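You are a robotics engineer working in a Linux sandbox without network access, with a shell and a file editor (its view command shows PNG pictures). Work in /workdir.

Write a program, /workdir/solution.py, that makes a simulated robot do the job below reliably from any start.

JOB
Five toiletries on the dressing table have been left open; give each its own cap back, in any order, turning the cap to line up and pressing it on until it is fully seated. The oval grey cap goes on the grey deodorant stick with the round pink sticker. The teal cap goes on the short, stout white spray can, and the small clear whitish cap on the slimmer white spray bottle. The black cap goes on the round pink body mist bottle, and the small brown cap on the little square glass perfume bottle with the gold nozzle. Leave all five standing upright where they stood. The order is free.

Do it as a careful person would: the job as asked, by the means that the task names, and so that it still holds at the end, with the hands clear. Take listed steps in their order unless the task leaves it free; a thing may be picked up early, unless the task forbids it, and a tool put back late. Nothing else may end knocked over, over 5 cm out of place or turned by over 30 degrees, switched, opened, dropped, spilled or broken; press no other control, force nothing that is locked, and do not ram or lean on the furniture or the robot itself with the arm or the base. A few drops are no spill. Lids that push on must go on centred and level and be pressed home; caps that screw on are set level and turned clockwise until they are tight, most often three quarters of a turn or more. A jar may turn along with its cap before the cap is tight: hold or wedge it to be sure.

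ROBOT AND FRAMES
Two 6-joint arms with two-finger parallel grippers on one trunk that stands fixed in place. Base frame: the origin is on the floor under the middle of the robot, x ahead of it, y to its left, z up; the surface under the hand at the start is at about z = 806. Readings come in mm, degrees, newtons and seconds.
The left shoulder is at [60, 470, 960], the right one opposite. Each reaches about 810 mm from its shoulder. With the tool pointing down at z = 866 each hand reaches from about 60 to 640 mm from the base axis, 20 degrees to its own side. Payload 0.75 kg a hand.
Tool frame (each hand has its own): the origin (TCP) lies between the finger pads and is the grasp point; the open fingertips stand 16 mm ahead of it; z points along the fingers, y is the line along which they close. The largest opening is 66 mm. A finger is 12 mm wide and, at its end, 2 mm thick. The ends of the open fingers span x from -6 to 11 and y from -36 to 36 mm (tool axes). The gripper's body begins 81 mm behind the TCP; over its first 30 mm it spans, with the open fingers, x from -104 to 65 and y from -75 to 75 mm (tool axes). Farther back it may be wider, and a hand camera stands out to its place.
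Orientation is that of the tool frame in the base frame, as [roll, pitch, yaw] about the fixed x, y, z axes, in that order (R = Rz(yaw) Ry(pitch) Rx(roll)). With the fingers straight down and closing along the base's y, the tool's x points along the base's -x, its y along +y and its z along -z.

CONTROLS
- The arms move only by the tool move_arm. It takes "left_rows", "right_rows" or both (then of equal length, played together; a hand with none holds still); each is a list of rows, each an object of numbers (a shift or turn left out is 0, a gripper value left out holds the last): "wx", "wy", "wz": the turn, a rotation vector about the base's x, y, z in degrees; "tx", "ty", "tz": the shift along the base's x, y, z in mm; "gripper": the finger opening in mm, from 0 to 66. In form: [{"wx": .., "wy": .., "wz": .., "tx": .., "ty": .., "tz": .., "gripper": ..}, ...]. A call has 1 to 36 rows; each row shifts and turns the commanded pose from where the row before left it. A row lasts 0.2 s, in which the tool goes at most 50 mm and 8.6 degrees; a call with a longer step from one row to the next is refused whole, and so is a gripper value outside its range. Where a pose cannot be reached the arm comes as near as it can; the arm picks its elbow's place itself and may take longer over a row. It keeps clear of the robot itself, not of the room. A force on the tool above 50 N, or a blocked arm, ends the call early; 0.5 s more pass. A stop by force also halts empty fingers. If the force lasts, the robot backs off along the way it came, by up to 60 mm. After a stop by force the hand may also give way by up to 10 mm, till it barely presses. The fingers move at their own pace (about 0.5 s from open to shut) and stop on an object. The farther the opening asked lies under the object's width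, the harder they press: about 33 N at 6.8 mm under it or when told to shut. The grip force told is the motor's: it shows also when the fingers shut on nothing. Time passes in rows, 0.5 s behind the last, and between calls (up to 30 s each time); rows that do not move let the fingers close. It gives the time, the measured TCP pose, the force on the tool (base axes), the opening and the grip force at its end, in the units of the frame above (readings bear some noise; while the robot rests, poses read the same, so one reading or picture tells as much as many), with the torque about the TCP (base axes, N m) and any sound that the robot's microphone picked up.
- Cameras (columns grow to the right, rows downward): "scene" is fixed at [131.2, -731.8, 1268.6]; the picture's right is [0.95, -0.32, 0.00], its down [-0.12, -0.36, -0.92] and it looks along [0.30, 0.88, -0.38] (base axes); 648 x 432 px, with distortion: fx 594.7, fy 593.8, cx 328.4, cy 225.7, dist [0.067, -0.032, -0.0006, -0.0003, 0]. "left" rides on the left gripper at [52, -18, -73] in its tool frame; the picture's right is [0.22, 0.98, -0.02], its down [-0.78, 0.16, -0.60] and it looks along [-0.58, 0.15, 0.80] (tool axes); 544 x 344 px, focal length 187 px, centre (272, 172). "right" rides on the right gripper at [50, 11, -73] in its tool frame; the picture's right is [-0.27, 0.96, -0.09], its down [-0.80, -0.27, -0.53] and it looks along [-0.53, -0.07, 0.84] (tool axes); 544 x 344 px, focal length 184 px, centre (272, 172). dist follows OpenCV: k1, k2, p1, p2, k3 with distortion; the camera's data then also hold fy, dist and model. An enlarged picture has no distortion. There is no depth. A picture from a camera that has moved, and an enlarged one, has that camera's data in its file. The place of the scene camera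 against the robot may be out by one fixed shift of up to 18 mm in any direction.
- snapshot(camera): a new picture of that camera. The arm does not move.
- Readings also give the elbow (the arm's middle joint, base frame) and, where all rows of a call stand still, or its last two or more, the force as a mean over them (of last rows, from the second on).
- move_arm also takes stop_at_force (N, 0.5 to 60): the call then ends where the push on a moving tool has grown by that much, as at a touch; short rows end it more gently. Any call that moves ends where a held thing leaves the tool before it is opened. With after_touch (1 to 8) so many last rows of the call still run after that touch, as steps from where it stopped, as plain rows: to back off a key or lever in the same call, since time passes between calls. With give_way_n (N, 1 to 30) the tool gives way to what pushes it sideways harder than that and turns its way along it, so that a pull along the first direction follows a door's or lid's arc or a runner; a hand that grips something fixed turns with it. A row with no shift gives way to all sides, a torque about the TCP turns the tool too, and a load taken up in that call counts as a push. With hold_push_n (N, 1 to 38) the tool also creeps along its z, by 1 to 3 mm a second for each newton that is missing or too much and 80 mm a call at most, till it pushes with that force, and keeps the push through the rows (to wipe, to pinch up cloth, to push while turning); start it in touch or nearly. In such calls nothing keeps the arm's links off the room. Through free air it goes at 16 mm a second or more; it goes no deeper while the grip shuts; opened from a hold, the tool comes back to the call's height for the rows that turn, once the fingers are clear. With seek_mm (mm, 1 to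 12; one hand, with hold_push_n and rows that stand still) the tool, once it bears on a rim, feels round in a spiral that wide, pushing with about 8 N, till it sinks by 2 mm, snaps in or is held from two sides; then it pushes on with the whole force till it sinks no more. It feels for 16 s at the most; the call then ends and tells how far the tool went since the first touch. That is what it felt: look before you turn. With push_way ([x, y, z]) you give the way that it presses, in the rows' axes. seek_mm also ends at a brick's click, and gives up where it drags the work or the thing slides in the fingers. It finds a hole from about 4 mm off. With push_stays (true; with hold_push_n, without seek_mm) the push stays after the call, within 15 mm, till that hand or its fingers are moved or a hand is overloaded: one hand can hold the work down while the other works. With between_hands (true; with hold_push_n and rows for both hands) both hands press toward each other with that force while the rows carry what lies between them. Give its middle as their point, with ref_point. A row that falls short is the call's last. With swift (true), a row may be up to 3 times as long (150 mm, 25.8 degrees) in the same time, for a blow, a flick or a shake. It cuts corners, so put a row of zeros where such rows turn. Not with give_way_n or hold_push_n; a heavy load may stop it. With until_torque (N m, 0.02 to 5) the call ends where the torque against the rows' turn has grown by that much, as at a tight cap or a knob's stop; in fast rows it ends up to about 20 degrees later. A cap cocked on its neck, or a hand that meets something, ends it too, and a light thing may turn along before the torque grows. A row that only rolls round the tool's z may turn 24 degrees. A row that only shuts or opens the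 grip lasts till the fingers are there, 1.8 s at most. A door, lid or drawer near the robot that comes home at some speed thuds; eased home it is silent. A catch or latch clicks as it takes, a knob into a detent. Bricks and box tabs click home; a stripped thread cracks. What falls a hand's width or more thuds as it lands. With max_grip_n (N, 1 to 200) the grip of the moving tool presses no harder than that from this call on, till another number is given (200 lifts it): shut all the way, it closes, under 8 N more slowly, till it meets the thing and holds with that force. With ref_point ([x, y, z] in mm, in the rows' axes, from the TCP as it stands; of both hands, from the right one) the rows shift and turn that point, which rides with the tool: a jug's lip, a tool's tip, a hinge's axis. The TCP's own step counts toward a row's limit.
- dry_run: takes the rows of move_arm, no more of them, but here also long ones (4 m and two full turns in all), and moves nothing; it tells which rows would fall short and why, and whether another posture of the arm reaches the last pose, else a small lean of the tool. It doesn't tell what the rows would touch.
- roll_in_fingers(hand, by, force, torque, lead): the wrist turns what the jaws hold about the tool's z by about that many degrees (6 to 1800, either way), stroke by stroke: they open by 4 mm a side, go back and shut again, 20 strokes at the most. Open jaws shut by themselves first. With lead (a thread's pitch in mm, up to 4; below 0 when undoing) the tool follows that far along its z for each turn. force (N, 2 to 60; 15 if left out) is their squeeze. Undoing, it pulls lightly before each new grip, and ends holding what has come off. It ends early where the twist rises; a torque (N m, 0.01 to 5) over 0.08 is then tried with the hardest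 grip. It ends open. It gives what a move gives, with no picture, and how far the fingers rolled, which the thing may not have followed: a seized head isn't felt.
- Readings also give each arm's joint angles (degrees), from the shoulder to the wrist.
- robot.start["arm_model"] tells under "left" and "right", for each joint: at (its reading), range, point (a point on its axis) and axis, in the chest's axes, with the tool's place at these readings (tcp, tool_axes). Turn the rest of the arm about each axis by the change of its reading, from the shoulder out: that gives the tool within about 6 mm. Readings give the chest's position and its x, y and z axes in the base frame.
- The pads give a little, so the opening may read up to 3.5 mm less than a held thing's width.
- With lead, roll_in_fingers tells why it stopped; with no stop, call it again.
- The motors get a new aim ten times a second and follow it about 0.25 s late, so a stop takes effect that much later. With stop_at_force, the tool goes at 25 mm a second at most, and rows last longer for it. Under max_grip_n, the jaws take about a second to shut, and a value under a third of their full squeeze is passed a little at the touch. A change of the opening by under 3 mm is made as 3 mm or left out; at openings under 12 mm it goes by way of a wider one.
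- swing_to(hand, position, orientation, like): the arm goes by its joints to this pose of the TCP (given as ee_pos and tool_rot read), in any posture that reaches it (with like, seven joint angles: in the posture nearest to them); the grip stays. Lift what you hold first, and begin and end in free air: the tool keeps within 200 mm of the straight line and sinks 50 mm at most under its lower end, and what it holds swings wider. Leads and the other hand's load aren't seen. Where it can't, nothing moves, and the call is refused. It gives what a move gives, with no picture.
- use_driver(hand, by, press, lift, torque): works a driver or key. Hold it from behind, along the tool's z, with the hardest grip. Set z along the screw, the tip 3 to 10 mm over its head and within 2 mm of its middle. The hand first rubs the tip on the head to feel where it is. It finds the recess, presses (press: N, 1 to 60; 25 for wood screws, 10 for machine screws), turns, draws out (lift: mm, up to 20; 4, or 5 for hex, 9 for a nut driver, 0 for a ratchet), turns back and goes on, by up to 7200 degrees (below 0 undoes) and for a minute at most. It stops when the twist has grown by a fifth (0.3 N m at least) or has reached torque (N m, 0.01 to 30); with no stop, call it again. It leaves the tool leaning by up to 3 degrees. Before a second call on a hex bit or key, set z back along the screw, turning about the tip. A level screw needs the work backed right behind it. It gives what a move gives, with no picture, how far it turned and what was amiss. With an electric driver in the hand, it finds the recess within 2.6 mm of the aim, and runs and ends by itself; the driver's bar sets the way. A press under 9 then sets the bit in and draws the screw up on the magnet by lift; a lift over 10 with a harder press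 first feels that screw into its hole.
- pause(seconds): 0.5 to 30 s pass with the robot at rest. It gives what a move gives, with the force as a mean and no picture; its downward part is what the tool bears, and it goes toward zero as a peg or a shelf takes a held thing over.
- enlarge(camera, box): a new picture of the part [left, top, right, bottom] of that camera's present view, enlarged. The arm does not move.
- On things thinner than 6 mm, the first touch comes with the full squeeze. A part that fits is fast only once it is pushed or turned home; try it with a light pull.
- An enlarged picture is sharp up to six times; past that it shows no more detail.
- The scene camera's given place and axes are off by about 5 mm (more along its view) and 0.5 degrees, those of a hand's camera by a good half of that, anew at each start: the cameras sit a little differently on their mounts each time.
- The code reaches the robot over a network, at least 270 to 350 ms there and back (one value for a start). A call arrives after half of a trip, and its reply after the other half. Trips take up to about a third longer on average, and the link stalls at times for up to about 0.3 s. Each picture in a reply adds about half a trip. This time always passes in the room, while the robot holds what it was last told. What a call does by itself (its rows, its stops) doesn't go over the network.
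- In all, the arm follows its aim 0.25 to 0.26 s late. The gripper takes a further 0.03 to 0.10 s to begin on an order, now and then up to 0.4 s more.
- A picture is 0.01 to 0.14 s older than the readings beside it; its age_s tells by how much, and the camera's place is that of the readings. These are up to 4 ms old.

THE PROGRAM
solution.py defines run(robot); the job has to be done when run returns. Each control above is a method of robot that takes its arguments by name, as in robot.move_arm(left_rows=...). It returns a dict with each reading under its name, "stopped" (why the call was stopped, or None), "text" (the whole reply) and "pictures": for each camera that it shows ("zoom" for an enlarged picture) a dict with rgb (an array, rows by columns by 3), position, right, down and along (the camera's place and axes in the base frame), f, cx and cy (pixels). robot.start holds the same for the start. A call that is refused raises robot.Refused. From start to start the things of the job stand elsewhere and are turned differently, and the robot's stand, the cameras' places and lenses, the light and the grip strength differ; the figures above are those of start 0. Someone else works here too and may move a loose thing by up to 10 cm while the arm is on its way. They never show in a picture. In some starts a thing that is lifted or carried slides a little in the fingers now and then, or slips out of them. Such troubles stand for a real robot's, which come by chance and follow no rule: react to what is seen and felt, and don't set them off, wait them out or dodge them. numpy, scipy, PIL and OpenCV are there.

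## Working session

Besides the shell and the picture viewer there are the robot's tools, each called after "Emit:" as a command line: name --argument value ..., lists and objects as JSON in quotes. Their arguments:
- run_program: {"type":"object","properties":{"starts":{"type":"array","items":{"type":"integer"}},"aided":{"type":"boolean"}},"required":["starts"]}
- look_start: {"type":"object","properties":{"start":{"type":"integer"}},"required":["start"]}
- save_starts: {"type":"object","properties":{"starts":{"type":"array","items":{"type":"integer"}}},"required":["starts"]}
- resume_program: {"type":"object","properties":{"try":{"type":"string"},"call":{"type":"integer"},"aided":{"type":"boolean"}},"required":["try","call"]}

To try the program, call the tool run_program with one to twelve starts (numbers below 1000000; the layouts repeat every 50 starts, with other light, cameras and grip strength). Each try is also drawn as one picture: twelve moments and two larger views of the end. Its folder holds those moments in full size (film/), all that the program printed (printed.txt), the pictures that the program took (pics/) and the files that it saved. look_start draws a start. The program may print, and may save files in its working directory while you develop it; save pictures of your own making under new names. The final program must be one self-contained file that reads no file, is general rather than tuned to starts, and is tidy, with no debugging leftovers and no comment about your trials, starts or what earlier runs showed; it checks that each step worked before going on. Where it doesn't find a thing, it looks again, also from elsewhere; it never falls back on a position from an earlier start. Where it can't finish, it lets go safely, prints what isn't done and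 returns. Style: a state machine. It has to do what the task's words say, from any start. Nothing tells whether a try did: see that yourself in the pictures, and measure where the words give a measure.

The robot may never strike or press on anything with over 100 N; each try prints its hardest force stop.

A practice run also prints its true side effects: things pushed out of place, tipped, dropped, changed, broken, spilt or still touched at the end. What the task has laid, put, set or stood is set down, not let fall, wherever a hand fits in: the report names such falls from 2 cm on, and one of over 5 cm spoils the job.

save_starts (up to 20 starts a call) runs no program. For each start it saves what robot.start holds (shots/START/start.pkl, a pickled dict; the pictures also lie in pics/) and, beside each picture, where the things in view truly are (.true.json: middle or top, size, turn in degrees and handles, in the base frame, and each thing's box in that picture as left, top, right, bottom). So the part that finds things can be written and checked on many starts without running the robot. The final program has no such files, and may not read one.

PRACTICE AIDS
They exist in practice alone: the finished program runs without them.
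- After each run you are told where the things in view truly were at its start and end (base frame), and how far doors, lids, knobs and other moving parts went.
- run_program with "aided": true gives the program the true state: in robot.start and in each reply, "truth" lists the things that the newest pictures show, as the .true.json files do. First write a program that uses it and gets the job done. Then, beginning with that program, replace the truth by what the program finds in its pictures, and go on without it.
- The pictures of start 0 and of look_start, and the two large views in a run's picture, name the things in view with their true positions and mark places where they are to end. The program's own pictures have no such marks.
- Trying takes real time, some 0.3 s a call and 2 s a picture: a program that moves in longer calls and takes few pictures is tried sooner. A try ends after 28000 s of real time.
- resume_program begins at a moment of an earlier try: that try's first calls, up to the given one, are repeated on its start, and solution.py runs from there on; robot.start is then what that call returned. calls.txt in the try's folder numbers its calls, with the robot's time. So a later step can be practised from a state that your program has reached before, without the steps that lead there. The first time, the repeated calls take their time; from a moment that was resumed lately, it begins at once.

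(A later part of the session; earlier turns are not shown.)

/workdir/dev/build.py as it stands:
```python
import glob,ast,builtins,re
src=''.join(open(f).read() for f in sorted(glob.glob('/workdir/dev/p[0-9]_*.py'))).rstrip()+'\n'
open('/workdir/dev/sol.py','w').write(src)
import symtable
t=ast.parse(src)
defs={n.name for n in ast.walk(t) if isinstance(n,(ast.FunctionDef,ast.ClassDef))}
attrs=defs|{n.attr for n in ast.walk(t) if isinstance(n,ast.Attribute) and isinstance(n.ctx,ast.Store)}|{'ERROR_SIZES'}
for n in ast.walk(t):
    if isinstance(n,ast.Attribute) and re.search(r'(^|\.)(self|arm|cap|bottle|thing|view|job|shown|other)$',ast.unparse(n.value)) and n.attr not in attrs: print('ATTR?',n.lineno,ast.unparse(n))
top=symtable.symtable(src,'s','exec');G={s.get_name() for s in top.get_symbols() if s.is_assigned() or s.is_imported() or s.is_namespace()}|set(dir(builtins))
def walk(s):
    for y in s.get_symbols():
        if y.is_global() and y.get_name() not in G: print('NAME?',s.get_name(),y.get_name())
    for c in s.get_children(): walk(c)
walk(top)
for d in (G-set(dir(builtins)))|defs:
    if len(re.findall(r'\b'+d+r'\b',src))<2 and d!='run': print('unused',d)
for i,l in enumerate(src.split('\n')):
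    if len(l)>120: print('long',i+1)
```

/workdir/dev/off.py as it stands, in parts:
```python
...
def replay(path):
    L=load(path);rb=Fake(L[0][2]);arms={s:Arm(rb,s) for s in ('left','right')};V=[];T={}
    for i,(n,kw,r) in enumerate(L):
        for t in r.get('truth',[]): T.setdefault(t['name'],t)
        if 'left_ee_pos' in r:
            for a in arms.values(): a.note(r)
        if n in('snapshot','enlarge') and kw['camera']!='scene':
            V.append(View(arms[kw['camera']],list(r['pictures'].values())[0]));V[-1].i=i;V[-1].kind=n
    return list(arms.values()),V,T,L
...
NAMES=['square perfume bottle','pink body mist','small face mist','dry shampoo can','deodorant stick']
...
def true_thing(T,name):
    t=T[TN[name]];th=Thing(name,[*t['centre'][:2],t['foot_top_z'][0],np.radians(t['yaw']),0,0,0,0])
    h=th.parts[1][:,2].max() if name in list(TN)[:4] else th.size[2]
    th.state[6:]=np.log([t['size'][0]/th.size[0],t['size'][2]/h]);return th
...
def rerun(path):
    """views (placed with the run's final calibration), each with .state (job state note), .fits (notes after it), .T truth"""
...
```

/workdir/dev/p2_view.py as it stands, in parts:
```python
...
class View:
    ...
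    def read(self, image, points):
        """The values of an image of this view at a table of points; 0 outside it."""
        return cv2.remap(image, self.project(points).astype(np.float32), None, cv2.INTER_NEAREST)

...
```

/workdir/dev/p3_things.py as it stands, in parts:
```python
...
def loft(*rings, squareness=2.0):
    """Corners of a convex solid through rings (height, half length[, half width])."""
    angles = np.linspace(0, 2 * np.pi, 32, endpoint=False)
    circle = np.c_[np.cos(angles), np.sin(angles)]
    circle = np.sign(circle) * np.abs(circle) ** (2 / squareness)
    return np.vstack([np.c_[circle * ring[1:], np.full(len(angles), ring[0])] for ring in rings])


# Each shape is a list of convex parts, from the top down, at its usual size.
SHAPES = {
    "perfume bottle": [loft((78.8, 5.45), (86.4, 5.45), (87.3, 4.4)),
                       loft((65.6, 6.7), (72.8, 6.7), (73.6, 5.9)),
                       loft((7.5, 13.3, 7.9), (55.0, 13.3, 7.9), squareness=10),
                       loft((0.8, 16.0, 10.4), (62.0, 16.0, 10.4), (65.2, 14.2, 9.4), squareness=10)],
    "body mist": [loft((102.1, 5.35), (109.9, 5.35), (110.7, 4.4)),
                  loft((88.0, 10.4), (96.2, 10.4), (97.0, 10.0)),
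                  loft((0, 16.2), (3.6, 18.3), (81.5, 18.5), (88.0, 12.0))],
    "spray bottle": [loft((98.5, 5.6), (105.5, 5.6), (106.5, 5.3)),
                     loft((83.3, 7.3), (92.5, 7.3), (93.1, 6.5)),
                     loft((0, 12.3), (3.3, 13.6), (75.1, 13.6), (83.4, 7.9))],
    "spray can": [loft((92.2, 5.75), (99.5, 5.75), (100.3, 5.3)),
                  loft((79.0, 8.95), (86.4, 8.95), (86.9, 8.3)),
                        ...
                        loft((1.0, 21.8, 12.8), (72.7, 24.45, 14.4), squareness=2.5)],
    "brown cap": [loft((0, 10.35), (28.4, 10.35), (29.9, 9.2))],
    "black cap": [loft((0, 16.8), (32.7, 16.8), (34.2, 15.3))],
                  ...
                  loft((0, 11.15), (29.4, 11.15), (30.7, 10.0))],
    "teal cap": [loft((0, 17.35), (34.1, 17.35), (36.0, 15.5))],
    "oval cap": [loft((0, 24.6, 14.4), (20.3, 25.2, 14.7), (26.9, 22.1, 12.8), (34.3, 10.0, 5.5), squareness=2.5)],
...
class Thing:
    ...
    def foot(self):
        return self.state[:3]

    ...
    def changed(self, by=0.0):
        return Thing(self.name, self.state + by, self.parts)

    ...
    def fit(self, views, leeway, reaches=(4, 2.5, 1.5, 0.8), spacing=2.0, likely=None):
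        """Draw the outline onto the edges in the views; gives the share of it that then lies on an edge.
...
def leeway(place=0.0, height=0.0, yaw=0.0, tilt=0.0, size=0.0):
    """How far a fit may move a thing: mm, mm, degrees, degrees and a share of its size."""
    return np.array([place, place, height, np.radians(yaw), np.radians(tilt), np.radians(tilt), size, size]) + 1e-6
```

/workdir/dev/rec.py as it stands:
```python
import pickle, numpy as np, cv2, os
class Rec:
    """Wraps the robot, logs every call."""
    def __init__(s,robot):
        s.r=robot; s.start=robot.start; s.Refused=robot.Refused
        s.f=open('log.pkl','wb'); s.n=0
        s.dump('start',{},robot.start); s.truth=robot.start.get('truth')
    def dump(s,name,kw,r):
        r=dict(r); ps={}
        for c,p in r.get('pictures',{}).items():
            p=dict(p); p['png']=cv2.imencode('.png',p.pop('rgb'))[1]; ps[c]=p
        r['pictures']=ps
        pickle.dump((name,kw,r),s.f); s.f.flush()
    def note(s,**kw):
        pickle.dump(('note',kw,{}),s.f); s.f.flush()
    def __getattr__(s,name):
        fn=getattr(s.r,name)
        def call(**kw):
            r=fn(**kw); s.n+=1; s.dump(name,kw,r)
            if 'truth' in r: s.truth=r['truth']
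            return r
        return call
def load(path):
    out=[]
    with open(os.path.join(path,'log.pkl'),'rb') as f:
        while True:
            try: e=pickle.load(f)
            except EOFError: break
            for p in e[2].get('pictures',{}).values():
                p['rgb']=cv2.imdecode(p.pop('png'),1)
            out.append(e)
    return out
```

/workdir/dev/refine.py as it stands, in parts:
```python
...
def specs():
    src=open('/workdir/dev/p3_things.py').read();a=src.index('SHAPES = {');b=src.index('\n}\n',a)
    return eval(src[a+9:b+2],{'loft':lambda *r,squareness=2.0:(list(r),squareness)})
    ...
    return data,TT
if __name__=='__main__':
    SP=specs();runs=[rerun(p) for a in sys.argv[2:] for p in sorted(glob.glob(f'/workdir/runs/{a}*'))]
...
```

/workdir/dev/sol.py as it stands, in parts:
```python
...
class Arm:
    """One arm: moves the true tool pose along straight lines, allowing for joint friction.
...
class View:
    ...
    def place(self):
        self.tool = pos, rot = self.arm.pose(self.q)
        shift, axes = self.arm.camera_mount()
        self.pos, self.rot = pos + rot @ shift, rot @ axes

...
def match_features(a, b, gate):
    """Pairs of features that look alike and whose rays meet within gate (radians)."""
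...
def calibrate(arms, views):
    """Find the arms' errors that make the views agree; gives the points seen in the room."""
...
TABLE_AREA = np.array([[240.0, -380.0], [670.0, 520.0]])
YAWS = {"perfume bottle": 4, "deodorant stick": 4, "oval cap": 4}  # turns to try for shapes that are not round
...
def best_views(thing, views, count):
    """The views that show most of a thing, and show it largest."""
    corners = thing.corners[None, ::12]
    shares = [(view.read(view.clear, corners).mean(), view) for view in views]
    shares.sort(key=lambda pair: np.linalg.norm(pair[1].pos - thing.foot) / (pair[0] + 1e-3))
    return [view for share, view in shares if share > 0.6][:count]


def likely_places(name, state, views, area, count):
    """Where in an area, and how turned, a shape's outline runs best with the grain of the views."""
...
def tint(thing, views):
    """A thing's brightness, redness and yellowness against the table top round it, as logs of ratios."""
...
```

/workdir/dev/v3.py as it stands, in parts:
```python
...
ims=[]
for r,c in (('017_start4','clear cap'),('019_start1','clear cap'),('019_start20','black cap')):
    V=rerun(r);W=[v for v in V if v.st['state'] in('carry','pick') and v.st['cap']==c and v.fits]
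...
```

View /workdir/dev/m.png

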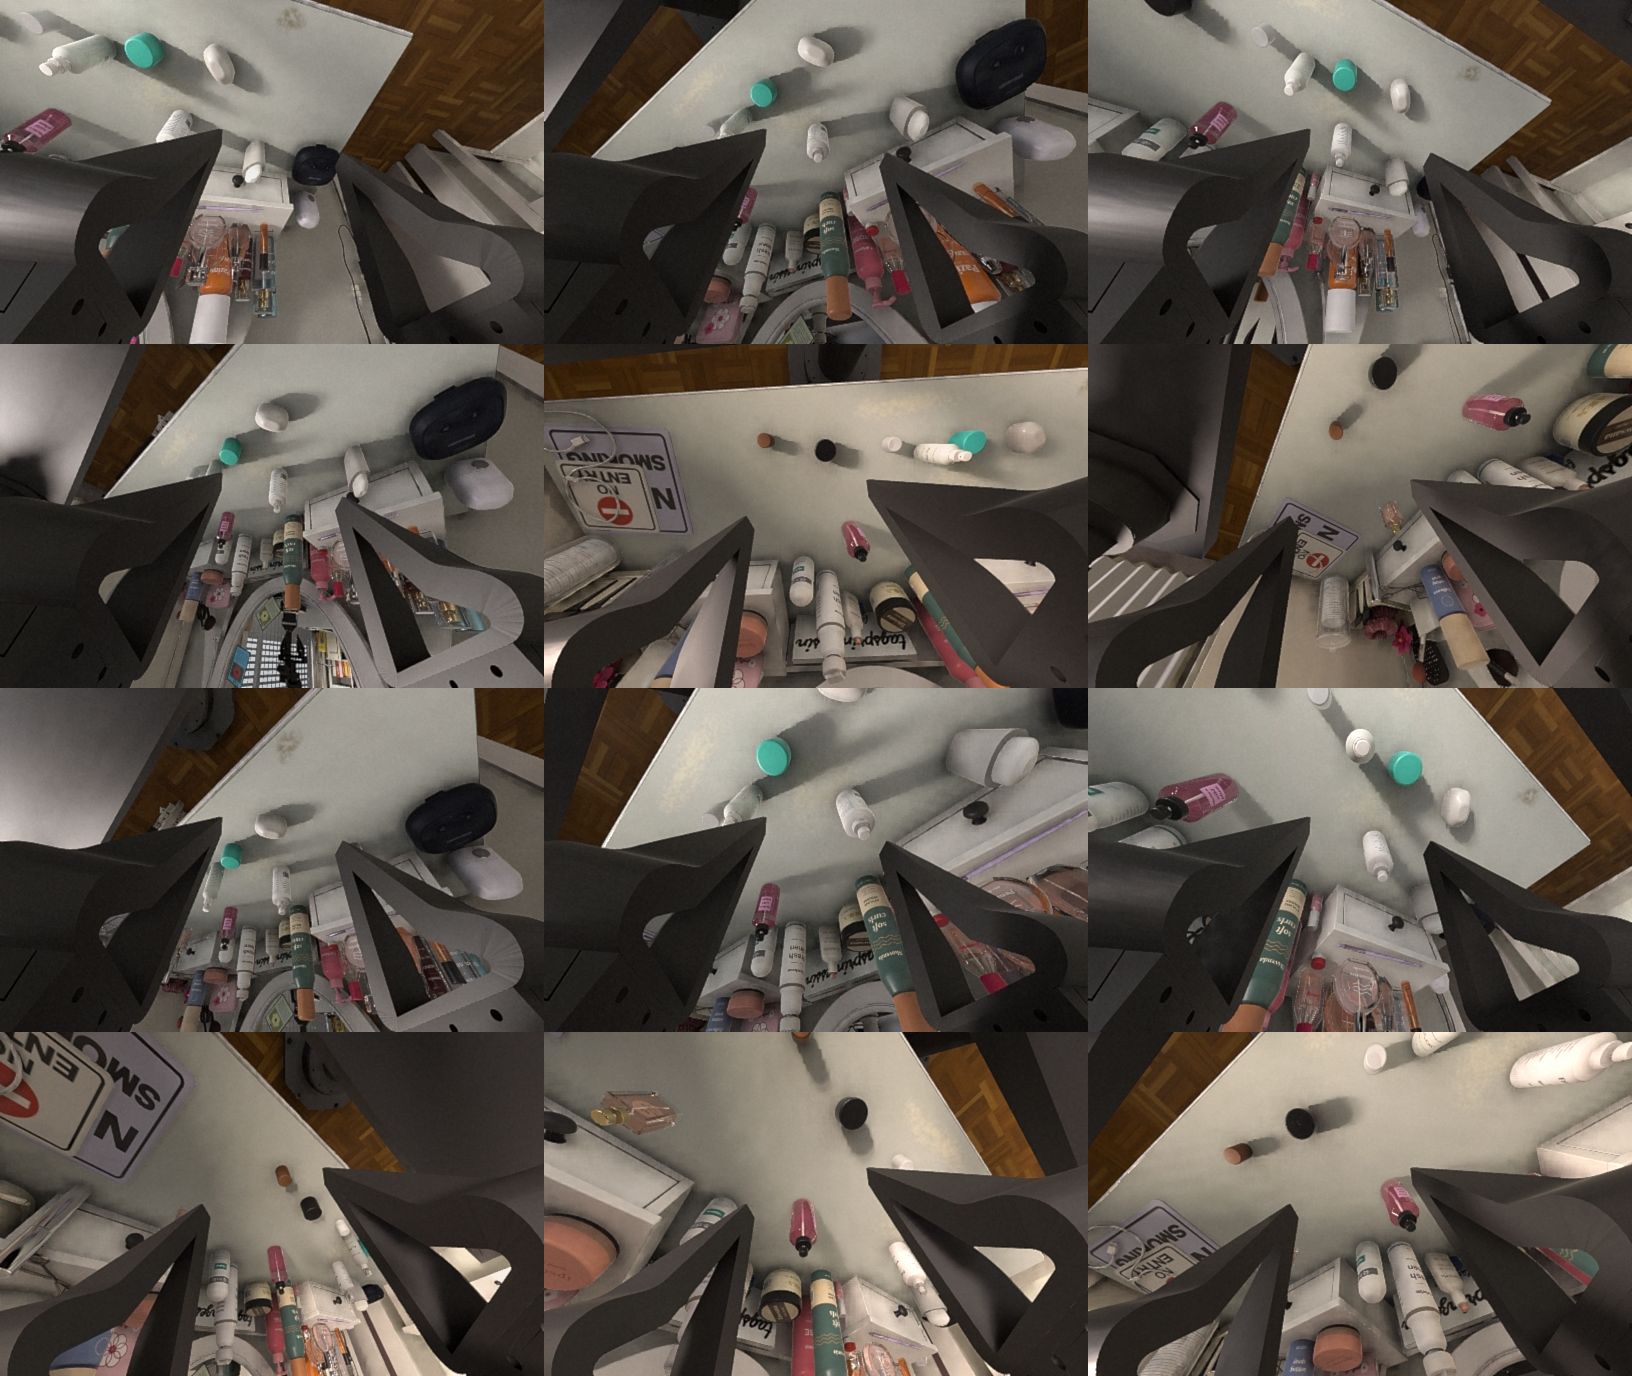

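```bash
cd /workdir/dev; python3 - <<'E'
s=open('p3_things.py').read()
a=s.index('SHAPES = {');b=s.index('    "spray can"')
s=s[:a]+'''SHAPES = {
    "perfume bottle": [loft((78.8, 5.45), (86.3, 5.45), (87.3, 4.4)),
                       loft((65.6, 6.65), (72.85, 6.65), (73.7, 6.2)),
                       loft((1.0, 15.9, 10.2), (62.7, 15.9, 10.2), (64.6, 14.8, 9.8), squareness=10)],
    "body mist": [loft((102.1, 5.35), (109.9, 5.35), (110.7, 4.55)),
                  loft((87.9, 10.3), (96.3, 10.45), (97.0, 10.2)),
                  loft((0, 16.2), (3.6, 18.35), (81.5, 18.35), (88.0, 12.0))],
    "spray bottle": [loft((98.35, 5.55), (105.45, 5.55), (106.4, 5.05)),
                     loft((83.5, 7.15), (92.55, 7.2), (93.2, 6.6)),
                     loft((0.3, 12.2), (3.25, 13.45), (75.05, 13.4), (83.4, 7.9))],
'''+s[b:]
a=s.index('    "brown cap"');b=s.index('    "teal cap"')
s=s[:a]+'''    "brown cap": [loft((0, 10.3), (28.8, 10.3), (29.9, 9.5))],
    "black cap": [loft((0, 16.8), (32.9, 16.8), (34.2, 15.4))],
    "clear cap": [loft((29.0, 9.5)), loft((0, 9.45)), loft((0, 9.45), (29.0, 9.45)),
                  loft((0, 11.0), (29.3, 11.0), (30.55, 10.2))],
'''+s[b:]
open('p3_things.py','w').write(s)
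E
python3 build.py
cat > t14.py <<'E'
"""cache survey views per run; true-thing stats"""
from off import *
def sv(p):
    f=f'/workdir/runs/{p}/sv.pkl'
    if not os.path.exists(f):
        V=rerun(p);V=[v for v in V if v.kind=='snapshot'][:36];tab=V[-1].st['table'];T=V[-1].T
        for v in V: v.st=v.T=None
        pickle.dump((V,tab,T),open(f,'wb'))
    return pickle.load(open(f,'rb'))
RUNS=['017_start4']+[f'019_start{s}' for s in (0,1,3,7,9,11,20,25)]
if __name__=='__main__':
  for p in RUNS:
    V,z,T=sv(p);print(p,len(V),z-T[NAMES[1]]['foot_top_z'][0])
    for name in SHAPES:
        t=true_thing(T,name);th=t.changed();th.state[2]=z;vs=best_views(th,V,8);sh=th.fit(vs,leeway(5,3,10*(name in YAWS),0,0.02))
        t0=time.time();C=likely_places(name,np.r_[0,0,z,np.zeros(5)],V,TABLE_AREA,30);t1=time.time()-t0
        d=[np.linalg.norm(c.foot[:2]-th.foot[:2]) for c in C];k=np.argmin(d)
        print(f'  {name:16s} nv{len(best_views(th,V,99)):2d} sh{sh:.2f} rank{k:2d} d{d[k]:.0f} {t1:.1f}s',th.foot[:2].round(),(t.state[6:]*100).round(),tint(th,vs))
E
python3 t14.py
```

```text
NAME? top self
NAME? scan find_things
unused tint
unused likely_places
unused catch
unused TABLE_AREA
017_start4 36 3.0487331757418588
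  perfume bottle   nv17 sh0.50 rank22 d4 4.0s [ 474. -252.] [-6. -8.] [-0.42  0.14  0.03]
  body mist        nv21 sh0.63 rank 0 d2 1.1s [ 411. -127.] [-8. -5.] [-0.38  0.47 -0.21]
  spray bottle     nv23 sh0.59 rank 3 d2 1.0s [460. -53.] [-7. -6.] [ 0.01  0.01 -0.  ]
  spray can        nv22 sh0.61 rank 2 d3 1.0s [473. 181.] [-8. -5.] [ 0.12  0.03 -0.03]
  deodorant stick  nv21 sh0.64 rank 3 d2 4.2s [364. 180.] [-8. -4.] [ 0.11  0.04 -0.01]
  brown cap        nv19 sh0.79 rank 0 d1 0.5s [ 294. -115.] [ -8. -10.] [-0.62  0.35  0.22]
  black cap        nv17 sh0.80 rank 1 d2 0.5s [306. -36.] [-5. -7.] [-1.37  0.05 -0.04]
  clear cap        nv17 sh0.53 rank 1 d2 1.0s [308.  75.] [-5. -5.] [ 0.23  0.03 -0.04]
  teal cap         nv17 sh0.76 rank 0 d2 0.5s [304. 175.] [-5. -6.] [-0.32 -0.95  0.04]
  oval cap         nv19 sh0.81 rank 1 d1 1.9s [310. 261.] [-11.  -4.] [ 0.17  0.05 -0.01]
019_start0 36 5.236669687590393
  perfume bottle   nv17 sh0.34 rank 1 d1 3.6s [ 487. -294.] [7. 6.] [-0.51  0.15  0.07]
  body mist        nv20 sh0.66 rank 0 d1 0.9s [499. -70.] [3. 1.] [-0.56  0.49 -0.17]
  spray bottle     nv17 sh0.61 rank 0 d1 0.9s [361.  57.] [4. 1.] [ 0.3  -0.   -0.02]
  spray can        nv20 sh0.62 rank 1 d1 0.9s [462. 150.] [4. 4.] [ 0.13  0.02 -0.03]
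  deodorant stick  nv15 sh0.43 rank 1 d1 3.8s [507. 294.] [6. 2.] [ 0.02  0.02 -0.03]
  brown cap        nv19 sh0.84 rank 0 d3 0.4s [ 320. -208.] [7. 4.] [-0.67  0.37  0.27]
  black cap        nv19 sh0.82 rank 0 d2 0.5s [ 343. -113.] [ 4. -1.] [-1.52  0.03 -0.05]
  clear cap        nv19 sh0.47 rank 1 d1 1.0s [343.  -1.] [4. 1.] [ 0.2   0.02 -0.04]
  teal cap         nv20 sh0.67 rank 1 d2 0.5s [352. 120.] [4. 3.] [-0.21 -0.83  0.05]
  oval cap         nv19 sh0.72 rank 1 d3 2.0s [353. 221.] [3. 2.] [ 0.15  0.04 -0.01]
019_start1 36 3.896401293265626
  perfume bottle   nv19 sh0.44 rank18 d3 3.8s [ 345. -189.] [ -6. -11.] [-0.18  0.15  0.09]
  body mist        nv20 sh0.66 rank 0 d1 1.0s [431. -53.] [-8. -3.] [-0.4   0.51 -0.19]
  spray bottle     nv25 sh0.60 rank 4 d4 0.9s [441.  25.] [-7. -3.] [ 0.19  0.01 -0.  ]
  spray can        nv16 sh0.62 rank 2 d6 1.0s [508. 249.] [-8. -5.] [ 0.2   0.01 -0.02]
  deodorant stick  nv23 sh0.57 rank 4 d3 4.2s [538. 179.] [-6. -8.] [-0.19  0.05  0.01]
  brown cap        nv19 sh0.82 rank 0 d2 0.5s [ 364. -121.] [ -8. -10.] [-0.87  0.34  0.27]
  black cap        nv20 sh0.85 rank 1 d1 0.6s [367. -45.] [-8. -4.] [-1.46  0.01 -0.05]
  clear cap        nv22 sh0.52 rank 1 d4 1.0s [373.  65.] [-5. -2.] [ 0.32  0.02 -0.03]
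  teal cap         nv22 sh0.70 rank 0 d1 0.6s [366. 169.] [-8. -6.] [-0.29 -0.74 -0.02]
  oval cap         nv19 sh0.60 rank 8 d4 2.1s [349. 264.] [-9. -7.] [ 0.08  0.04 -0.  ]
019_start3 36 0.240103424907943
  perfume bottle   nv22 sh0.51 rank 9 d3 3.7s [476. -68.] [-6. -1.] [-0.35  0.18  0.06]
  body mist        nv16 sh0.64 rank 0 d1 0.9s [493.  -6.] [-5.  0.] [-0.45  0.54 -0.29]
  spray bottle     nv18 sh0.62 rank 0 d4 0.9s [549.  20.] [-3. -0.] [-0.03  0.01  0.01]
  spray can        nv17 sh0.72 rank 1 d4 0.9s [458. 222.] [-11.  -3.] [ 0.32  0.03 -0.03]
  deodorant stick  nv10 sh0.74 rank 0 d1 3.9s [499. 383.] [-6. -1.] [ 0.13  0.04 -0.01]
  brown cap        nv21 sh0.85 rank 0 d3 0.5s [389. -87.] [-3.  0.] [-0.72  0.38  0.25]
  black cap        nv19 sh0.85 rank 0 d2 0.5s [380.   2.] [-5. -1.] [-1.36  0.05 -0.03]
  clear cap        nv18 sh0.55 rank 1 d1 1.0s [375.  99.] [-5.  1.] [ 0.43  0.03 -0.04]
  teal cap         nv17 sh0.74 rank 1 d1 0.5s [358. 210.] [-8. -3.] [-0.45 -0.95  0.05]
  oval cap         nv16 sh0.84 rank 1 d1 2.0s [345. 293.] [-9. -1.] [ 0.09  0.06 -0.02]
019_start7 36 0.4142519623364933
  perfume bottle   nv18 sh0.55 rank 0 d1 4.0s [ 385. -138.] [7. 4.] [-0.28  0.19  0.06]
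  body mist        nv18 sh0.63 rank 0 d3 1.1s [428.  -6.] [3. 6.] [-0.49  0.55 -0.18]
  spray bottle     nv13 sh0.58 rank 5 d0 1.0s [342. 102.] [4. 6.] [-0.06  0.   -0.  ]
  spray can        nv11 sh0.64 rank 0 d3 1.0s [531. 229.] [1. 6.] [ 0.26  0.01 -0.06]
  deodorant stick  nv13 sh0.42 rank 1 d2 4.1s [532. 313.] [0. 1.] [ 0.11  0.03 -0.02]
  brown cap        nv12 sh0.77 rank 0 d1 0.5s [ 322. -145.] [7. 4.] [-0.66  0.34  0.21]
  black cap        nv12 sh0.82 rank 1 d3 0.6s [351. -52.] [4. 5.] [-1.54  0.03 -0.05]
  clear cap        nv11 sh0.40 rank 1 d0 1.1s [350.  54.] [4. 8.] [ 0.19  0.01 -0.05]
  teal cap         nv17 sh0.66 rank 0 d1 0.6s [339. 161.] [4. 5.] [-0.23 -0.9  -0.08]
  oval cap         nv17 sh0.76 rank 0 d1 2.2s [357. 274.] [-3. -1.] [ 0.2   0.03 -0.01]
019_start9 36 1.5744128428455042
  perfume bottle   nv15 sh0.32 rank11 d1 3.8s [ 338. -182.] [-3. -8.] [-0.1   0.14  0.07]
  body mist        nv17 sh0.58 rank 1 d5 1.0s [546.  89.] [-5. -9.] [-0.33  0.41 -0.2 ]
  spray bottle     nv17 sh0.42 rank 2 d1 0.9s [453. 170.] [-3. -9.] [ 0.26 -0.   -0.02]
  spray can        nv16 sh0.47 rank 3 d5 1.0s [522. 187.] [-11.  -3.] [ 0.24  0.01 -0.04]
  deodorant stick  nv11 sh0.28 rank 0 d10 4.1s [359. 451.] [ -8. -11.] [ 0.13  0.14 -0.06]
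  brown cap        nv17 sh0.10 rank 1 d7 0.5s [369. -81.] [-3. -7.] [-0.59  0.35  0.25]
  black cap        nv17 sh0.13 rank 1 d8 0.6s [357.  22.] [ -5. -10.] [-1.4   0.04 -0.05]
  clear cap        nv19 sh0.56 rank 0 d1 1.0s [361. 118.] [-5. -9.] [ 0.47  0.02 -0.04]
  teal cap         nv18 sh0.66 rank 0 d2 0.6s [343. 221.] [-8. -3.] [-0.28 -0.83 -0.01]
  oval cap         nv15 sh0.79 rank 6 d4 2.1s [322. 304.] [-11. -13.] [ 0.05  0.04 -0.  ]
019_start11 36 4.9932120271239455
  perfume bottle   nv17 sh0.41 rank 2 d1 4.5s [ 391. -263.] [10. -1.] [-0.19  0.17  0.06]
  body mist        nv13 sh0.59 rank 0 d1 1.3s [ 502. -251.] [3. 2.] [-0.34  0.51 -0.3 ]
  spray bottle     nv17 sh0.65 rank 0 d1 1.2s [ 518. -161.] [4. 2.] [ 0.27  0.01 -0.01]
  spray can        nv20 sh0.68 rank 0 d1 1.1s [567.  -2.] [1. 0.] [ 0.29  0.01 -0.05]
  deodorant stick  nv14 sh0.77 rank 0 d4 4.6s [442. 318.] [6. 5.] [ 0.24  0.02 -0.01]
  brown cap        nv14 sh0.86 rank 0 d4 0.5s [ 328. -231.] [11.  0.] [-0.75  0.35  0.24]
  black cap        nv14 sh0.80 rank 1 d2 0.6s [ 341. -124.] [ 4. -1.] [-1.33  0.07 -0.03]
  clear cap        nv11 sh0.50 rank 1 d2 1.3s [348.  -1.] [4. 1.] [ 0.37  0.01 -0.03]
  teal cap         nv14 sh0.78 rank 0 d1 0.6s [374.  95.] [4. 0.] [-0.25 -1.05  0.1 ]
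  oval cap         nv18 sh0.81 rank 0 d1 2.3s [379. 201.] [3. 5.] [ 0.21  0.05 -0.01]
019_start20 36 -1.8348913561057998
  perfume bottle   nv16 sh0.35 rank 2 d1 4.6s [ 338. -275.] [10.  3.] [-0.19  0.17  0.07]
  body mist        nv23 sh0.65 rank 0 d2 1.1s [431.  93.] [3. 0.] [-0.4   0.55 -0.21]
  spray bottle     nv12 sh0.60 rank 0 d1 1.2s [311. 127.] [ 4. -0.] [ 0.15  0.03 -0.  ]
  spray can        nv15 sh0.64 rank 0 d1 1.1s [383. 227.] [-2.  0.] [ 0.4   0.02 -0.04]
  deodorant stick  nv16 sh0.70 rank 1 d2 4.8s [428. 311.] [6. 3.] [ 0.12  0.04 -0.01]
  brown cap        nv15 sh0.79 rank 0 d2 0.5s [ 316. -157.] [11.  4.] [-0.62  0.34  0.25]
  black cap        nv11 sh0.81 rank 0 d3 0.7s [307. -31.] [ 4. -1.] [-1.17  0.04 -0.02]
  clear cap        nv12 sh0.44 rank 1 d1 1.2s [318.  63.] [4. 1.] [ 0.3   0.03 -0.04]
  teal cap         nv13 sh0.70 rank 1 d1 0.7s [305. 178.] [1. 0.] [-0.13 -0.86 -0.06]
  oval cap         nv11 sh0.82 rank 0 d1 3.0s [307. 283.] [3. 2.] [ 0.29  0.05 -0.02]
019_start25 36 0.638679884405974
  perfume bottle   nv17 sh0.45 rank 0 d0 4.7s [ 430. -234.] [4. 2.] [-0.18  0.17  0.02]
  body mist        nv19 sh0.54 rank 0 d2 1.3s [464. -97.] [9. 7.] [-0.36  0.52 -0.2 ]
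  spray bottle     nv16 sh0.15 rank 1 d15 1.0s [594. -25.] [8. 7.] [-0.1   0.01 -0.03]
  spray can        nv13 sh0.33 rank 0 d3 1.1s [616. 185.] [1. 4.] [ 0.21  0.02 -0.06]
  deodorant stick  nv12 sh0.29 rank 0 d10 4.8s [591. 286.] [6. 3.] [ 0.15  0.08 -0.04]
  brown cap        nv20 sh0.69 rank 0 d1 0.5s [ 355. -222.] [7. 0.] [-0.75  0.35  0.18]
  black cap        nv18 sh0.30 rank 1 d4 0.6s [ 374. -106.] [10.  5.] [-1.23  0.05 -0.04]
  clear cap        nv17 sh0.37 rank 1 d2 1.2s [376. -14.] [9. 8.] [ 0.24  0.02 -0.06]
  teal cap         nv19 sh0.69 rank 0 d2 0.7s [388.  91.] [1. 3.] [-0.23 -0.88  0.03]
  oval cap         nv20 sh0.87 rank 0 d3 2.3s [405. 187.] [3. 2.] [ 0.29  0.05 -0.03]
```

```bash
cd /workdir/dev; cat > t15.py <<'E'
from t14 import *
for p in [RUNS[int(k)] for k in sys.argv[1:]]:
    V,z,T=sv(p);print(p);F={};OUT={}
    for name in list(PAIRS)+list(PAIRS.values()):
        sc=[F[c].state[6:] for c,b in PAIRS.items() if b==name] or [np.zeros(2)]
        t0=time.time();C=likely_places(name,np.r_[0,0,z,0,0,0,sc[0]],V,TABLE_AREA,16);R=[]
        for k,th in enumerate(C):
            vs=best_views(th,V,8);sh=th.fit(vs,leeway(5,3,30*(name in YAWS),0,0.05 if name in PAIRS else 0.025))
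            d,n=min((np.linalg.norm(np.array(t['centre'][:2])-th.foot[:2]),n) for n,t in T.items() if 'centre' in t and 'button' not in n and 'plug' not in n)
            R.append((sh,k,n==TN[name] and d<20,n[:16] if d<20 else '-',th.state[6:]*100,tint(th,vs),th))
        R.sort(key=lambda r:-r[0]);tr=[r for r in R if r[2]];fa=[r for r in R if not r[2]];F[name]=(tr or fa)[0][6];OUT[name]=R
        print(f'{name:16s}',*[f'{r[0]:.2f} #{r[1]} {r[4].round()} {(r[6].foot-true_thing(T,name).foot).round()}' for r in tr[:1]],'|',*[f'{r[0]:.2f} {r[3]} {r[4].round()}' for r in fa[:2]])
    pickle.dump(OUT,open(f'/workdir/runs/{p}/cand.pkl','wb'))
E
(OMP_NUM_THREADS=1 python3 t15.py 0 2 5 8 > o1.txt &  OMP_NUM_THREADS=1 python3 t15.py 1 3 4 6 7 > o2.txt; wait); cat o1.txt; grep -E "start|perf|clear|stick  " o2.txt | grep -vE "^(spray|body|brown|black|teal|oval)"
```

```text
017_start4
brown cap        0.79 #0 [ -9. -10.] [ 1.  2. -1.] | 0.68 small face mist  [-5. -1.] 0.53 mascara cap [-11.   3.]
black cap        0.81 #1 [-10.  -6.] [ 1.  2. -1.] | 0.76 dry shampoo can  [-5. -3.] 0.52 dry shampoo can [-2. -1.]
clear cap        0.54 #1 [-7. -2.] [-0.  2. -1.] | 0.54 square perfume b [-13.  -7.] 0.36 - [3. 6.]
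teal cap         0.76 #0 [-8. -5.] [-0.  1. -1.] | 0.81 pink body mist c [-13.  -9.] 0.52 dry shampoo can [-5. -1.]
oval cap         0.81 #1 [-9. -6.] [-1.  1.  0.] | 0.41 - [0. 1.] 0.36 - [-2. -1.]
perfume bottle   0.49 #6 [ -7. -13.] [1. 3. 2.] | 0.39 mascara cap [-14. -10.] 0.37 dry shampoo can [-4. -8.]
body mist        0.63 #0 [-10.  -7.] [1. 3. 0.] | 0.45 dry shampoo can [-11.  -6.] 0.44 roll-on cap [ 2. -9.]
spray bottle     0.59 #2 [-6. -6.] [-0.  3.  0.] | 0.36 dry shampoo can [-1. -1.] 0.35 - [-5. -2.]
spray can        0.61 #1 [-6. -6.] [-1.  2.  0.] | 0.57 pink body mist [-5.  0.] 0.49 small face mist [-26.  -3.]
deodorant stick  0.39 #2 [-9. -7.] [-2.  2.  1.] | 0.34 green mousse can [-6. -3.] 0.31 roll-on cap [-13.  -6.]
019_start1
brown cap        0.82 #0 [-11. -10.] [-4.  2.  1.] | 0.68 small face mist  [-7. -3.] 0.47 small face mist [19.  0.]
black cap        0.85 #1 [-11.  -4.] [-5.  3.  1.] | 0.70 dry shampoo can  [-6. -4.] 0.56 dry shampoo can [-3.  0.]
clear cap        0.51 #1 [-9. -1.] [-5.  3.  1.] | 0.57 square perfume b [-13.  -9.] 0.50 pink body mist c [31.  7.]
teal cap         0.70 #0 [-9. -7.] [-5.  2.  1.] | 0.85 pink body mist c [-15.  -8.] 0.56 dry shampoo can [-6.  2.]
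oval cap         0.58 #8 [-7. -4.] [-6.  2.  1.] | 0.37 dry shampoo can [13.  4.] 0.35 pink body mist c [-3. 11.]
perfume bottle   0.46 #1 [ -9. -13.] [-4.  2.  3.] | 0.36 mascara cap [ -9. -10.] 0.36 - [-14. -10.]
body mist        0.67 #0 [-11.  -5.] [-5.  2.  4.] | 0.48 dry shampoo can [-12.  -6.] 0.45 roll-on cap [ 1. -4.]
spray bottle     0.60 #0 [-8. -4.] [-6.  2.  3.] | 0.41 dry shampoo can [-2. -0.] 0.36 - [-10.  -2.]
spray can        0.62 #0 [-7. -7.] [-6.  2.  3.] | 0.61 pink body mist [-5.  2.] 0.46 roll-on cap [ 7. -5.]
deodorant stick  0.57 #3 [-7. -9.] [-5.  3.  2.] | 0.38 green mousse can [-5. -3.] 0.34 - [-8. -7.]
019_start9
brown cap        0.80 #1 [-7. -8.] [-6.  1. -0.] | 0.86 small face mist  [-2. -5.] 0.48 small face mist [19. -0.]
black cap        0.81 #1 [-9. -7.] [-7.  0. -0.] | 0.66 dry shampoo can  [-7. -3.] 0.53 dry shampoo can [-4. -5.]
clear cap        0.57 #0 [-6. -2.] [-7.  0. -1.] | 0.54 square perfume b [-10.  -9.] 0.27 - [-4. -2.]
teal cap         0.65 #0 [-10.  -5.] [-7.  0. -1.] | 0.81 pink body mist c [-13. -10.] 0.55 dry shampoo can [-7.  4.]
oval cap         0.78 #6 [-8. -6.] [-7.  0. -0.] | 0.37 no entry sign [-3.  3.] 0.34 - [ 2. -2.]
perfume bottle   0.51 #1 [ -4. -10.] [-6.  1.  1.] | 0.41 dry shampoo can [-7. -6.] 0.39 - [-4. -7.]
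body mist        0.59 #0 [-12.  -9.] [-6.  1. -0.] | 0.47 dry shampoo can [-13.  -4.] 0.45 roll-on cap [ 2. -8.]
spray bottle     0.63 #2 [-5. -8.] [-7.  1. -1.] | 0.36 pink body mist [ 0. -4.] 0.35 dry shampoo can [0. 2.]
spray can        0.66 #0 [-8. -5.] [-7. -0.  1.] | 0.52 small face mist [-25.  -5.] 0.52 pink body mist [-8. -1.]
deodorant stick  0.59 #0 [-10. -10.] [-8. -1. -1.] | 0.31 roll-on cap [-14.  -8.] 0.31 - [ -7. -10.]
019_start25
brown cap        0.82 #0 [ 1. -1.] [-0.  5.  1.] | 0.51 small face mist  [12.  4.] 0.45 - [-8. -3.]
black cap        0.78 #1 [4. 7.] [-3.  6.  0.] | 0.72 dry shampoo can  [5. 4.] 0.50 dry shampoo can [ 5. -6.]
clear cap        0.32 #1 [6. 5.] [-4.  5.  2.] | 0.53 square perfume b [-3. -2.] 0.32 - [-9.  4.]
teal cap         0.72 #0 [2. 1.] [-3. -5. -4.] | 0.79 pink body mist c [1. 4.] 0.49 dry shampoo can [ 2. -4.]
oval cap         0.87 #0 [ 6. -0.] [-2. -5. -3.] | 0.37 green mousse can [ 3. -4.] 0.32 square perfume b [-7.  2.]
perfume bottle   0.46 #0 [ 0. -0.] [-0.  7.  3.] | 0.37 deodorant stick [ 1. -1.] 0.37 - [ 1. -1.]
body mist        0.54 #0 [5. 5.] [-3.  7.  2.] | 0.36 dry shampoo can [-2.  8.] 0.30 - [7. 9.]
spray bottle     0.37 #0 [10.  5.] [-2. 10.  2.] | 0.33 deodorant stick [9. 7.] 0.32 - [6. 2.]
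spray can        0.44 #1 [3. 1.] [-2. -7. -4.] | 0.31 - [10.  3.] 0.31 green mousse can [5. 6.]
deodorant stick  0.68 #0 [6. 1.] [-1. -8. -5.] | 0.33 green mousse can [ 9. -6.] 0.31 green mousse can [8. 4.]
019_start0
clear cap        0.46 #1 [1. 3.] [-4.  0.  2.] | 0.54 square perfume b [1. 5.] 0.26 square perfume b [ 2. -6.]
perfume bottle   0.41 #2 [3. 2.] [-4.  0.  4.] | 0.35 dry shampoo can [11.  7.] 0.35 - [10.  3.]
deodorant stick  0.70 #1 [ 7. -2.] [-4. -0.  4.] | 0.36 green mousse can [7. 5.] 0.32 roll-on cap [1. 1.]
019_start3
clear cap        0.55 #1 [-6.  3.] [ 1.  1. -1.] | 0.58 square perfume b [-10.   0.] 0.29 deodorant stick  [ 8. -3.]
perfume bottle   0.50 #4 [-6. -1.] [ 1.  0. -1.] | 0.46 dry shampoo can [-4.  4.] 0.40 - [-4. -0.]
deodorant stick  0.75 #0 [-6. -3.] [ 2.  1. -1.] | 0.43 green mousse can [-5. -0.] 0.35 - [-7. -5.]
019_start7
clear cap        0.40 #1 [2. 4.] [ 1.  3. -1.] | 0.48 square perfume b [-2.  4.] 0.30 - [-3.  3.]
perfume bottle   0.53 #0 [5. 2.] [3. 3. 2.] | 0.41 dry shampoo can [2. 0.] 0.37 - [9. 4.]
deodorant stick  0.69 #1 [ 1. -3.] [-1.  5.  1.] | 0.36 green mousse can [6. 6.] 0.34 - [ 1. -1.]
019_start11
clear cap        0.50 #1 [3. 1.] [1. 1. 3.] | 0.55 square perfume b [ 1. -3.] 0.26 dry shampoo can [ 2. -5.]
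perfume bottle   0.41 #2 [ 6. -4.] [4. 1. 5.] | 0.40 dry shampoo can [ 3. -7.] 0.30 - [ 3. -2.]
deodorant stick  0.77 #0 [6. 0.] [-3.  2.  7.] | 0.39 green mousse can [8. 5.] 0.33 - [ 4. -4.]
019_start20
clear cap        0.43 #1 [5. 1.] [-2. -1. -5.] | 0.51 square perfume b [2. 1.] 0.29 - [-9. -1.]
perfume bottle   0.34 #2 [ 7. -1.] [-3. -2. -1.] | 0.37 - [13.  5.] 0.33 dry shampoo can [7. 3.]
deodorant stick  0.71 #2 [ 6. -0.] [ 2. -1. -2.] | 0.33 green mousse can [2. 3.] 0.32 - [ 4. -1.]
```

```bash
cd /workdir/dev; cat > t16.py <<'E'
from t14 import *
import sol
def errs(V,T,z):
    out=[]
    for side in('left','right'):
        W=[v for v in V if v.arm.side==side]
        for name in (('teal cap','oval cap') if side=='left' else ('black cap','brown cap')):
            t=true_thing(T,name);th=likely_places(name,t.state,W,t.foot[:2]+np.array([[-28,-28],[27,27]]),1)[0];sh=th.fit(best_views(th,W,8),leeway(5,5,30*(name in YAWS),0,.03));out.append((th.foot-t.foot).round(1))
    return out
for p in [RUNS[int(k)] for k in sys.argv[1:]]:
    V,z,T=sv(p);arms=[V[0].arm,V[1].arm];print(p,*errs(V,T,z))
    for a in arms: print('   ',np.degrees(a.errors[:10]),a.errors[10:13])
    for a in arms: a.errors=a.errors*0
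    for v in V: v.place()
    t0=time.time();calibrate(arms,V[:18]);print('  high',*errs(V[:18],T,z),time.time()-t0)
    for a in arms: a.errors=a.errors*0
    for v in V: v.place()
    t0=time.time();calibrate(arms,V);print('  all ',*errs(V,T,z),time.time()-t0)
    t0=time.time();calibrate(arms,V);print('  more',*errs(V,T,z),time.time()-t0)
    for a in arms: print('   ',np.degrees(a.errors[:10]),a.errors[10:13])
    print('  cross',sum(len(match_features(a,b,8/185)) for a in V for b in V if a.arm is arms[0] and b.arm is arms[1] and np.linalg.norm(a.pos-b.pos)<330))
E
(OMP_NUM_THREADS=1 python3 t16.py 8 5 > o1.txt &  OMP_NUM_THREADS=1 python3 t16.py 2 6 > o2.txt; wait); cat o1.txt o2.txt
```

```text
019_start25 [-3.2 -5.5 -5.1] [-1.6 -5.4 -3.7] [-2.8  6.3 -0. ] [-0.2  5.2  0.4]
    [ 0.8   0.82  0.14 -3.83 -0.56  0.98 -0.25 -0.26 -0.48  0.23] [ 0.52 -2.54 -4.06]
    [ 0.1  -0.41  0.02  2.31 -0.6  -0.2   0.   -0.06  0.44  0.71] [-1.51 -1.32  3.64]
  high [-6.4 -7.2 -2.8] [-4.2 -7.6 -2.2] [-4.4  8.5  0.1] [-1.3  7.4  1. ] 4.660829782485962
  all  [ 1.9 -0.4  0.4] [ 2.3 -0.3  1.5] [-0.6  3.1  0.4] [1.  2.5 1.1] 8.467548608779907
  more [ 2.4 -0.1  0.2] [2.6 0.1 1.3] [-0.7  3.3  0.3] [1.  2.6 1. ] 2.7644882202148438
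    [ 1.66  0.33  0.11 -3.78 -0.34  1.04 -0.16 -0.33 -1.7  -0.39] [ 0.78 -2.6  -5.39]
    [-0.37 -0.42  0.21  2.37 -0.56 -0.22  0.12 -0.54  0.14  0.75] [-1.96 -2.16  2.02]
  cross 376
019_start9 [-6.4  0.6 -2.4] [-7.5  0.2  0.7] [-6.3  0.7 -1.5] [-6.1  1.4 -0.8]
    [ 1.07 -0.28  0.46 -3.    1.57 -1.54  0.2  -0.31 -0.62 -0.71] [ 2.34 -0.32  1.56]
    [-0.59 -0.2   0.09  2.11  1.61 -0.22  0.27 -0.23  1.55  0.16] [-0.13 -2.83  0.51]
  high [-7.2  0.3  0.3] [-7.8  0.1  1.2] [-6.5  0.8 -1.3] [-6.4  1.3  0.4] 4.208892822265625
  all  [-6.5  0.7 -2.4] [-7.6  0.3  0.7] [-6.2  0.7 -1.6] [-6.1  1.4 -0.9] 7.372924327850342
  more [-6.5  0.7 -2.5] [-7.6  0.2  0.7] [-6.2  0.7 -1.7] [-6.1  1.4 -1. ] 2.065431833267212
    [ 1.08 -0.39  0.58 -2.99  1.54 -1.54  0.35 -0.45 -0.49 -0.42] [ 2.07 -0.41  1.56]
    [-0.59 -0.2   0.11  2.11  1.59 -0.22  0.28 -0.27  1.54  0.3 ] [-0.17 -2.78  0.59]
  cross 687
019_start1 [-5.3  1.6  0.6] [-8.1  2.4  1.2] [-4.8  2.7  1. ] [-4.   2.1  1.5]
    [ 0.28 -0.21  0.14  0.05  1.78  0.38 -0.1   0.19  0.22 -0.38] [ 0.64 -0.76 -2.39]
    [-0.77 -0.5  -0.04  2.94  1.2   0.37  0.27  0.24  0.17 -0.9 ] [ 0.32 -1.79  3.04]
  high [-5.4  1.2 -1.3] [-6.9  1.5  1.1] [-5.6  2.8  1.2] [-4.4  2.4  0.8] 4.733018398284912
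  all  [-5.3  1.7  1.1] [-8.   2.5  1.7] [-4.8  2.8  1.1] [-4.   2.2  1.7] 8.059906721115112
  more [-5.2  1.7  1.2] [-8.   2.5  1.8] [-4.8  2.9  1.3] [-4.   2.2  1.8] 2.1749041080474854
    [ 0.3  -0.28  0.19  0.06  1.77  0.39 -0.01  0.14  0.06 -0.58] [ 0.58 -0.93 -2.89]
    [-0.76 -0.46 -0.04  2.94  1.21  0.37  0.2   0.16  0.01 -0.96] [ 0.37 -1.79  2.76]
  cross 762
019_start11 [-1.1  1.2  3.5] [-2.1  2.5  4.6] [2.5 0.8 1.9] [3.5 1.  2.1]
    [ 0.78 -0.24  0.11 -0.92  1.36 -0.81 -0.37 -0.27 -0.09 -0.12] [-3.53  0.93  3.2 ]
    [ 1.42 -0.39 -0.02 -2.64 -1.23 -2.12  0.1  -0.54  0.52  1.08] [ 3.71 -2.48 -1.49]
  high [-1.3  0.   3.3] [-2.   1.6  4.3] [ 4.1 -0.   1.3] [4.6 0.2 0.5] 4.274172306060791
  all  [-1.1  1.3  3.5] [-2.1  2.5  4.7] [2.5 0.8 1.7] [3.5 1.  1.9] 7.516722917556763
  more [-1.1  1.3  3.6] [-2.1  2.6  4.7] [2.4 0.8 1.8] [3.4 1.  2. ] 1.8832149505615234
    [ 0.78 -0.2  -0.01 -0.91  1.4  -0.79 -0.35 -0.08 -0.08 -0.44] [-3.53  1.06  3.06]
    [ 1.43 -0.37  0.03 -2.64 -1.24 -2.12  0.05 -0.63  0.51  1.2 ] [ 3.73 -2.49 -1.49]
  cross 628
```

```bash
cd /workdir/dev; cat > t17.py <<'E'
from t14 import *
import sol
def errs(V,T,z):
    out=[]
    for side in('left','right'):
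        W=[v for v in V if v.arm.side==side]
        for name in (('teal cap','oval cap') if side=='left' else ('black cap','brown cap')):
            t=true_thing(T,name);th=likely_places(name,t.state,W,t.foot[:2]+np.array([[-28,-28],[27,27]]),1)[0];sh=th.fit(best_views(th,W,8),leeway(5,5,30*(name in YAWS),0,.03));out.append(th.foot-t.foot)
    out=np.array(out);return f'mean{out.mean(0).round(1)} spread{np.abs(out-out.mean(0)).max():.1f}'
base=Arm.ERROR_SIZES.copy()
for p in [RUNS[int(k)] for k in sys.argv[1:]]:
    V,z,T=sv(p);arms=[V[0].arm,V[1].arm];o=[]
    for pr in ([.2,.4,.5],[1,.4,.5],[1,1,1]):
        Arm.ERROR_SIZES[:3]=np.radians(pr)
        for a in arms: a.errors=a.errors*0
        for v in V: v.place()
        calibrate(arms,V);o.append(errs(V,T,z))
    print(p,*o,np.degrees([a.errors[:3] for a in arms]).ravel().round(1),sep=' | ')
E
(OMP_NUM_THREADS=1 python3 t17.py 8 5 0 1 > o1.txt &  OMP_NUM_THREADS=1 python3 t17.py 2 6 3 4 7 > o2.txt; wait); cat o1.txt o2.txt
```

```text
019_start25 | mean[1.2 0.6 0.8] spread1.8 | mean[1.8 0.6 0.6] spread1.3 | mean[1.8 0.6 0.6] spread1.3 | [ 1.6  0.3  0.1 -0.6 -0.4  0. ]
019_start9 | mean[-6.6  0.7 -0.8] spread1.7 | mean[-6.5  0.7 -1. ] spread1.7 | mean[-6.6  0.8 -0.9] spread1.6 | [ 1.1 -0.4  0.6 -0.6 -0.2  0.1]
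017_start4 | mean[ 0.2  1.7 -0.8] spread1.4 | mean[ 0.4  1.6 -0.9] spread1.4 | mean[ 0.4  1.6 -1. ] spread1.4 | [ 0.4  0.2  0.1 -0.9  0.2 -0.1]
019_start0 | mean[-4.  -0.4  0.9] spread0.8 | mean[-4.  -0.5  0.9] spread0.8 | mean[-4.  -0.4  1. ] spread0.8 | [ 0.1 -0.1 -0.1 -0.2 -0.2 -0.1]
019_start1 | mean[-5.6  2.2  1.4] spread2.4 | mean[-5.4  2.1  1.4] spread2.4 | mean[-5.5  2.2  1.5] spread2.4 | [ 0.3 -0.3  0.2 -0.8 -0.5  0. ]
019_start11 | mean[0.7 1.5 3.3] spread2.8 | mean[0.5 1.8 3.4] spread2.8 | mean[0.5 1.9 3.5] spread2.8 | [ 0.8 -0.4  0.2  1.5 -0.4  0. ]
019_start3 | mean[ 1.   0.6 -0.6] spread1.1 | mean[ 0.8  0.6 -0.6] spread1.0 | mean[ 0.9  0.6 -0.7] spread1.0 | [-0.7  0.4 -0.1  0.4  0.4 -0.3]
019_start7 | mean[ 0.4  3.2 -0.1] spread1.9 | mean[0.4 3.2 0. ] spread1.9 | mean[ 0.5  3.1 -0.1] spread1.8 | [-0.   0.4 -0.  -0.1  0.1 -0.3]
019_start20 | mean[-1.4 -1.  -2.5] spread2.0 | mean[-1.5 -1.2 -2.5] spread2.0 | mean[-1.5 -1.3 -2.7] spread2.0 | [-1.6  0.4  0.2  0.2  0.6  0.5]
```

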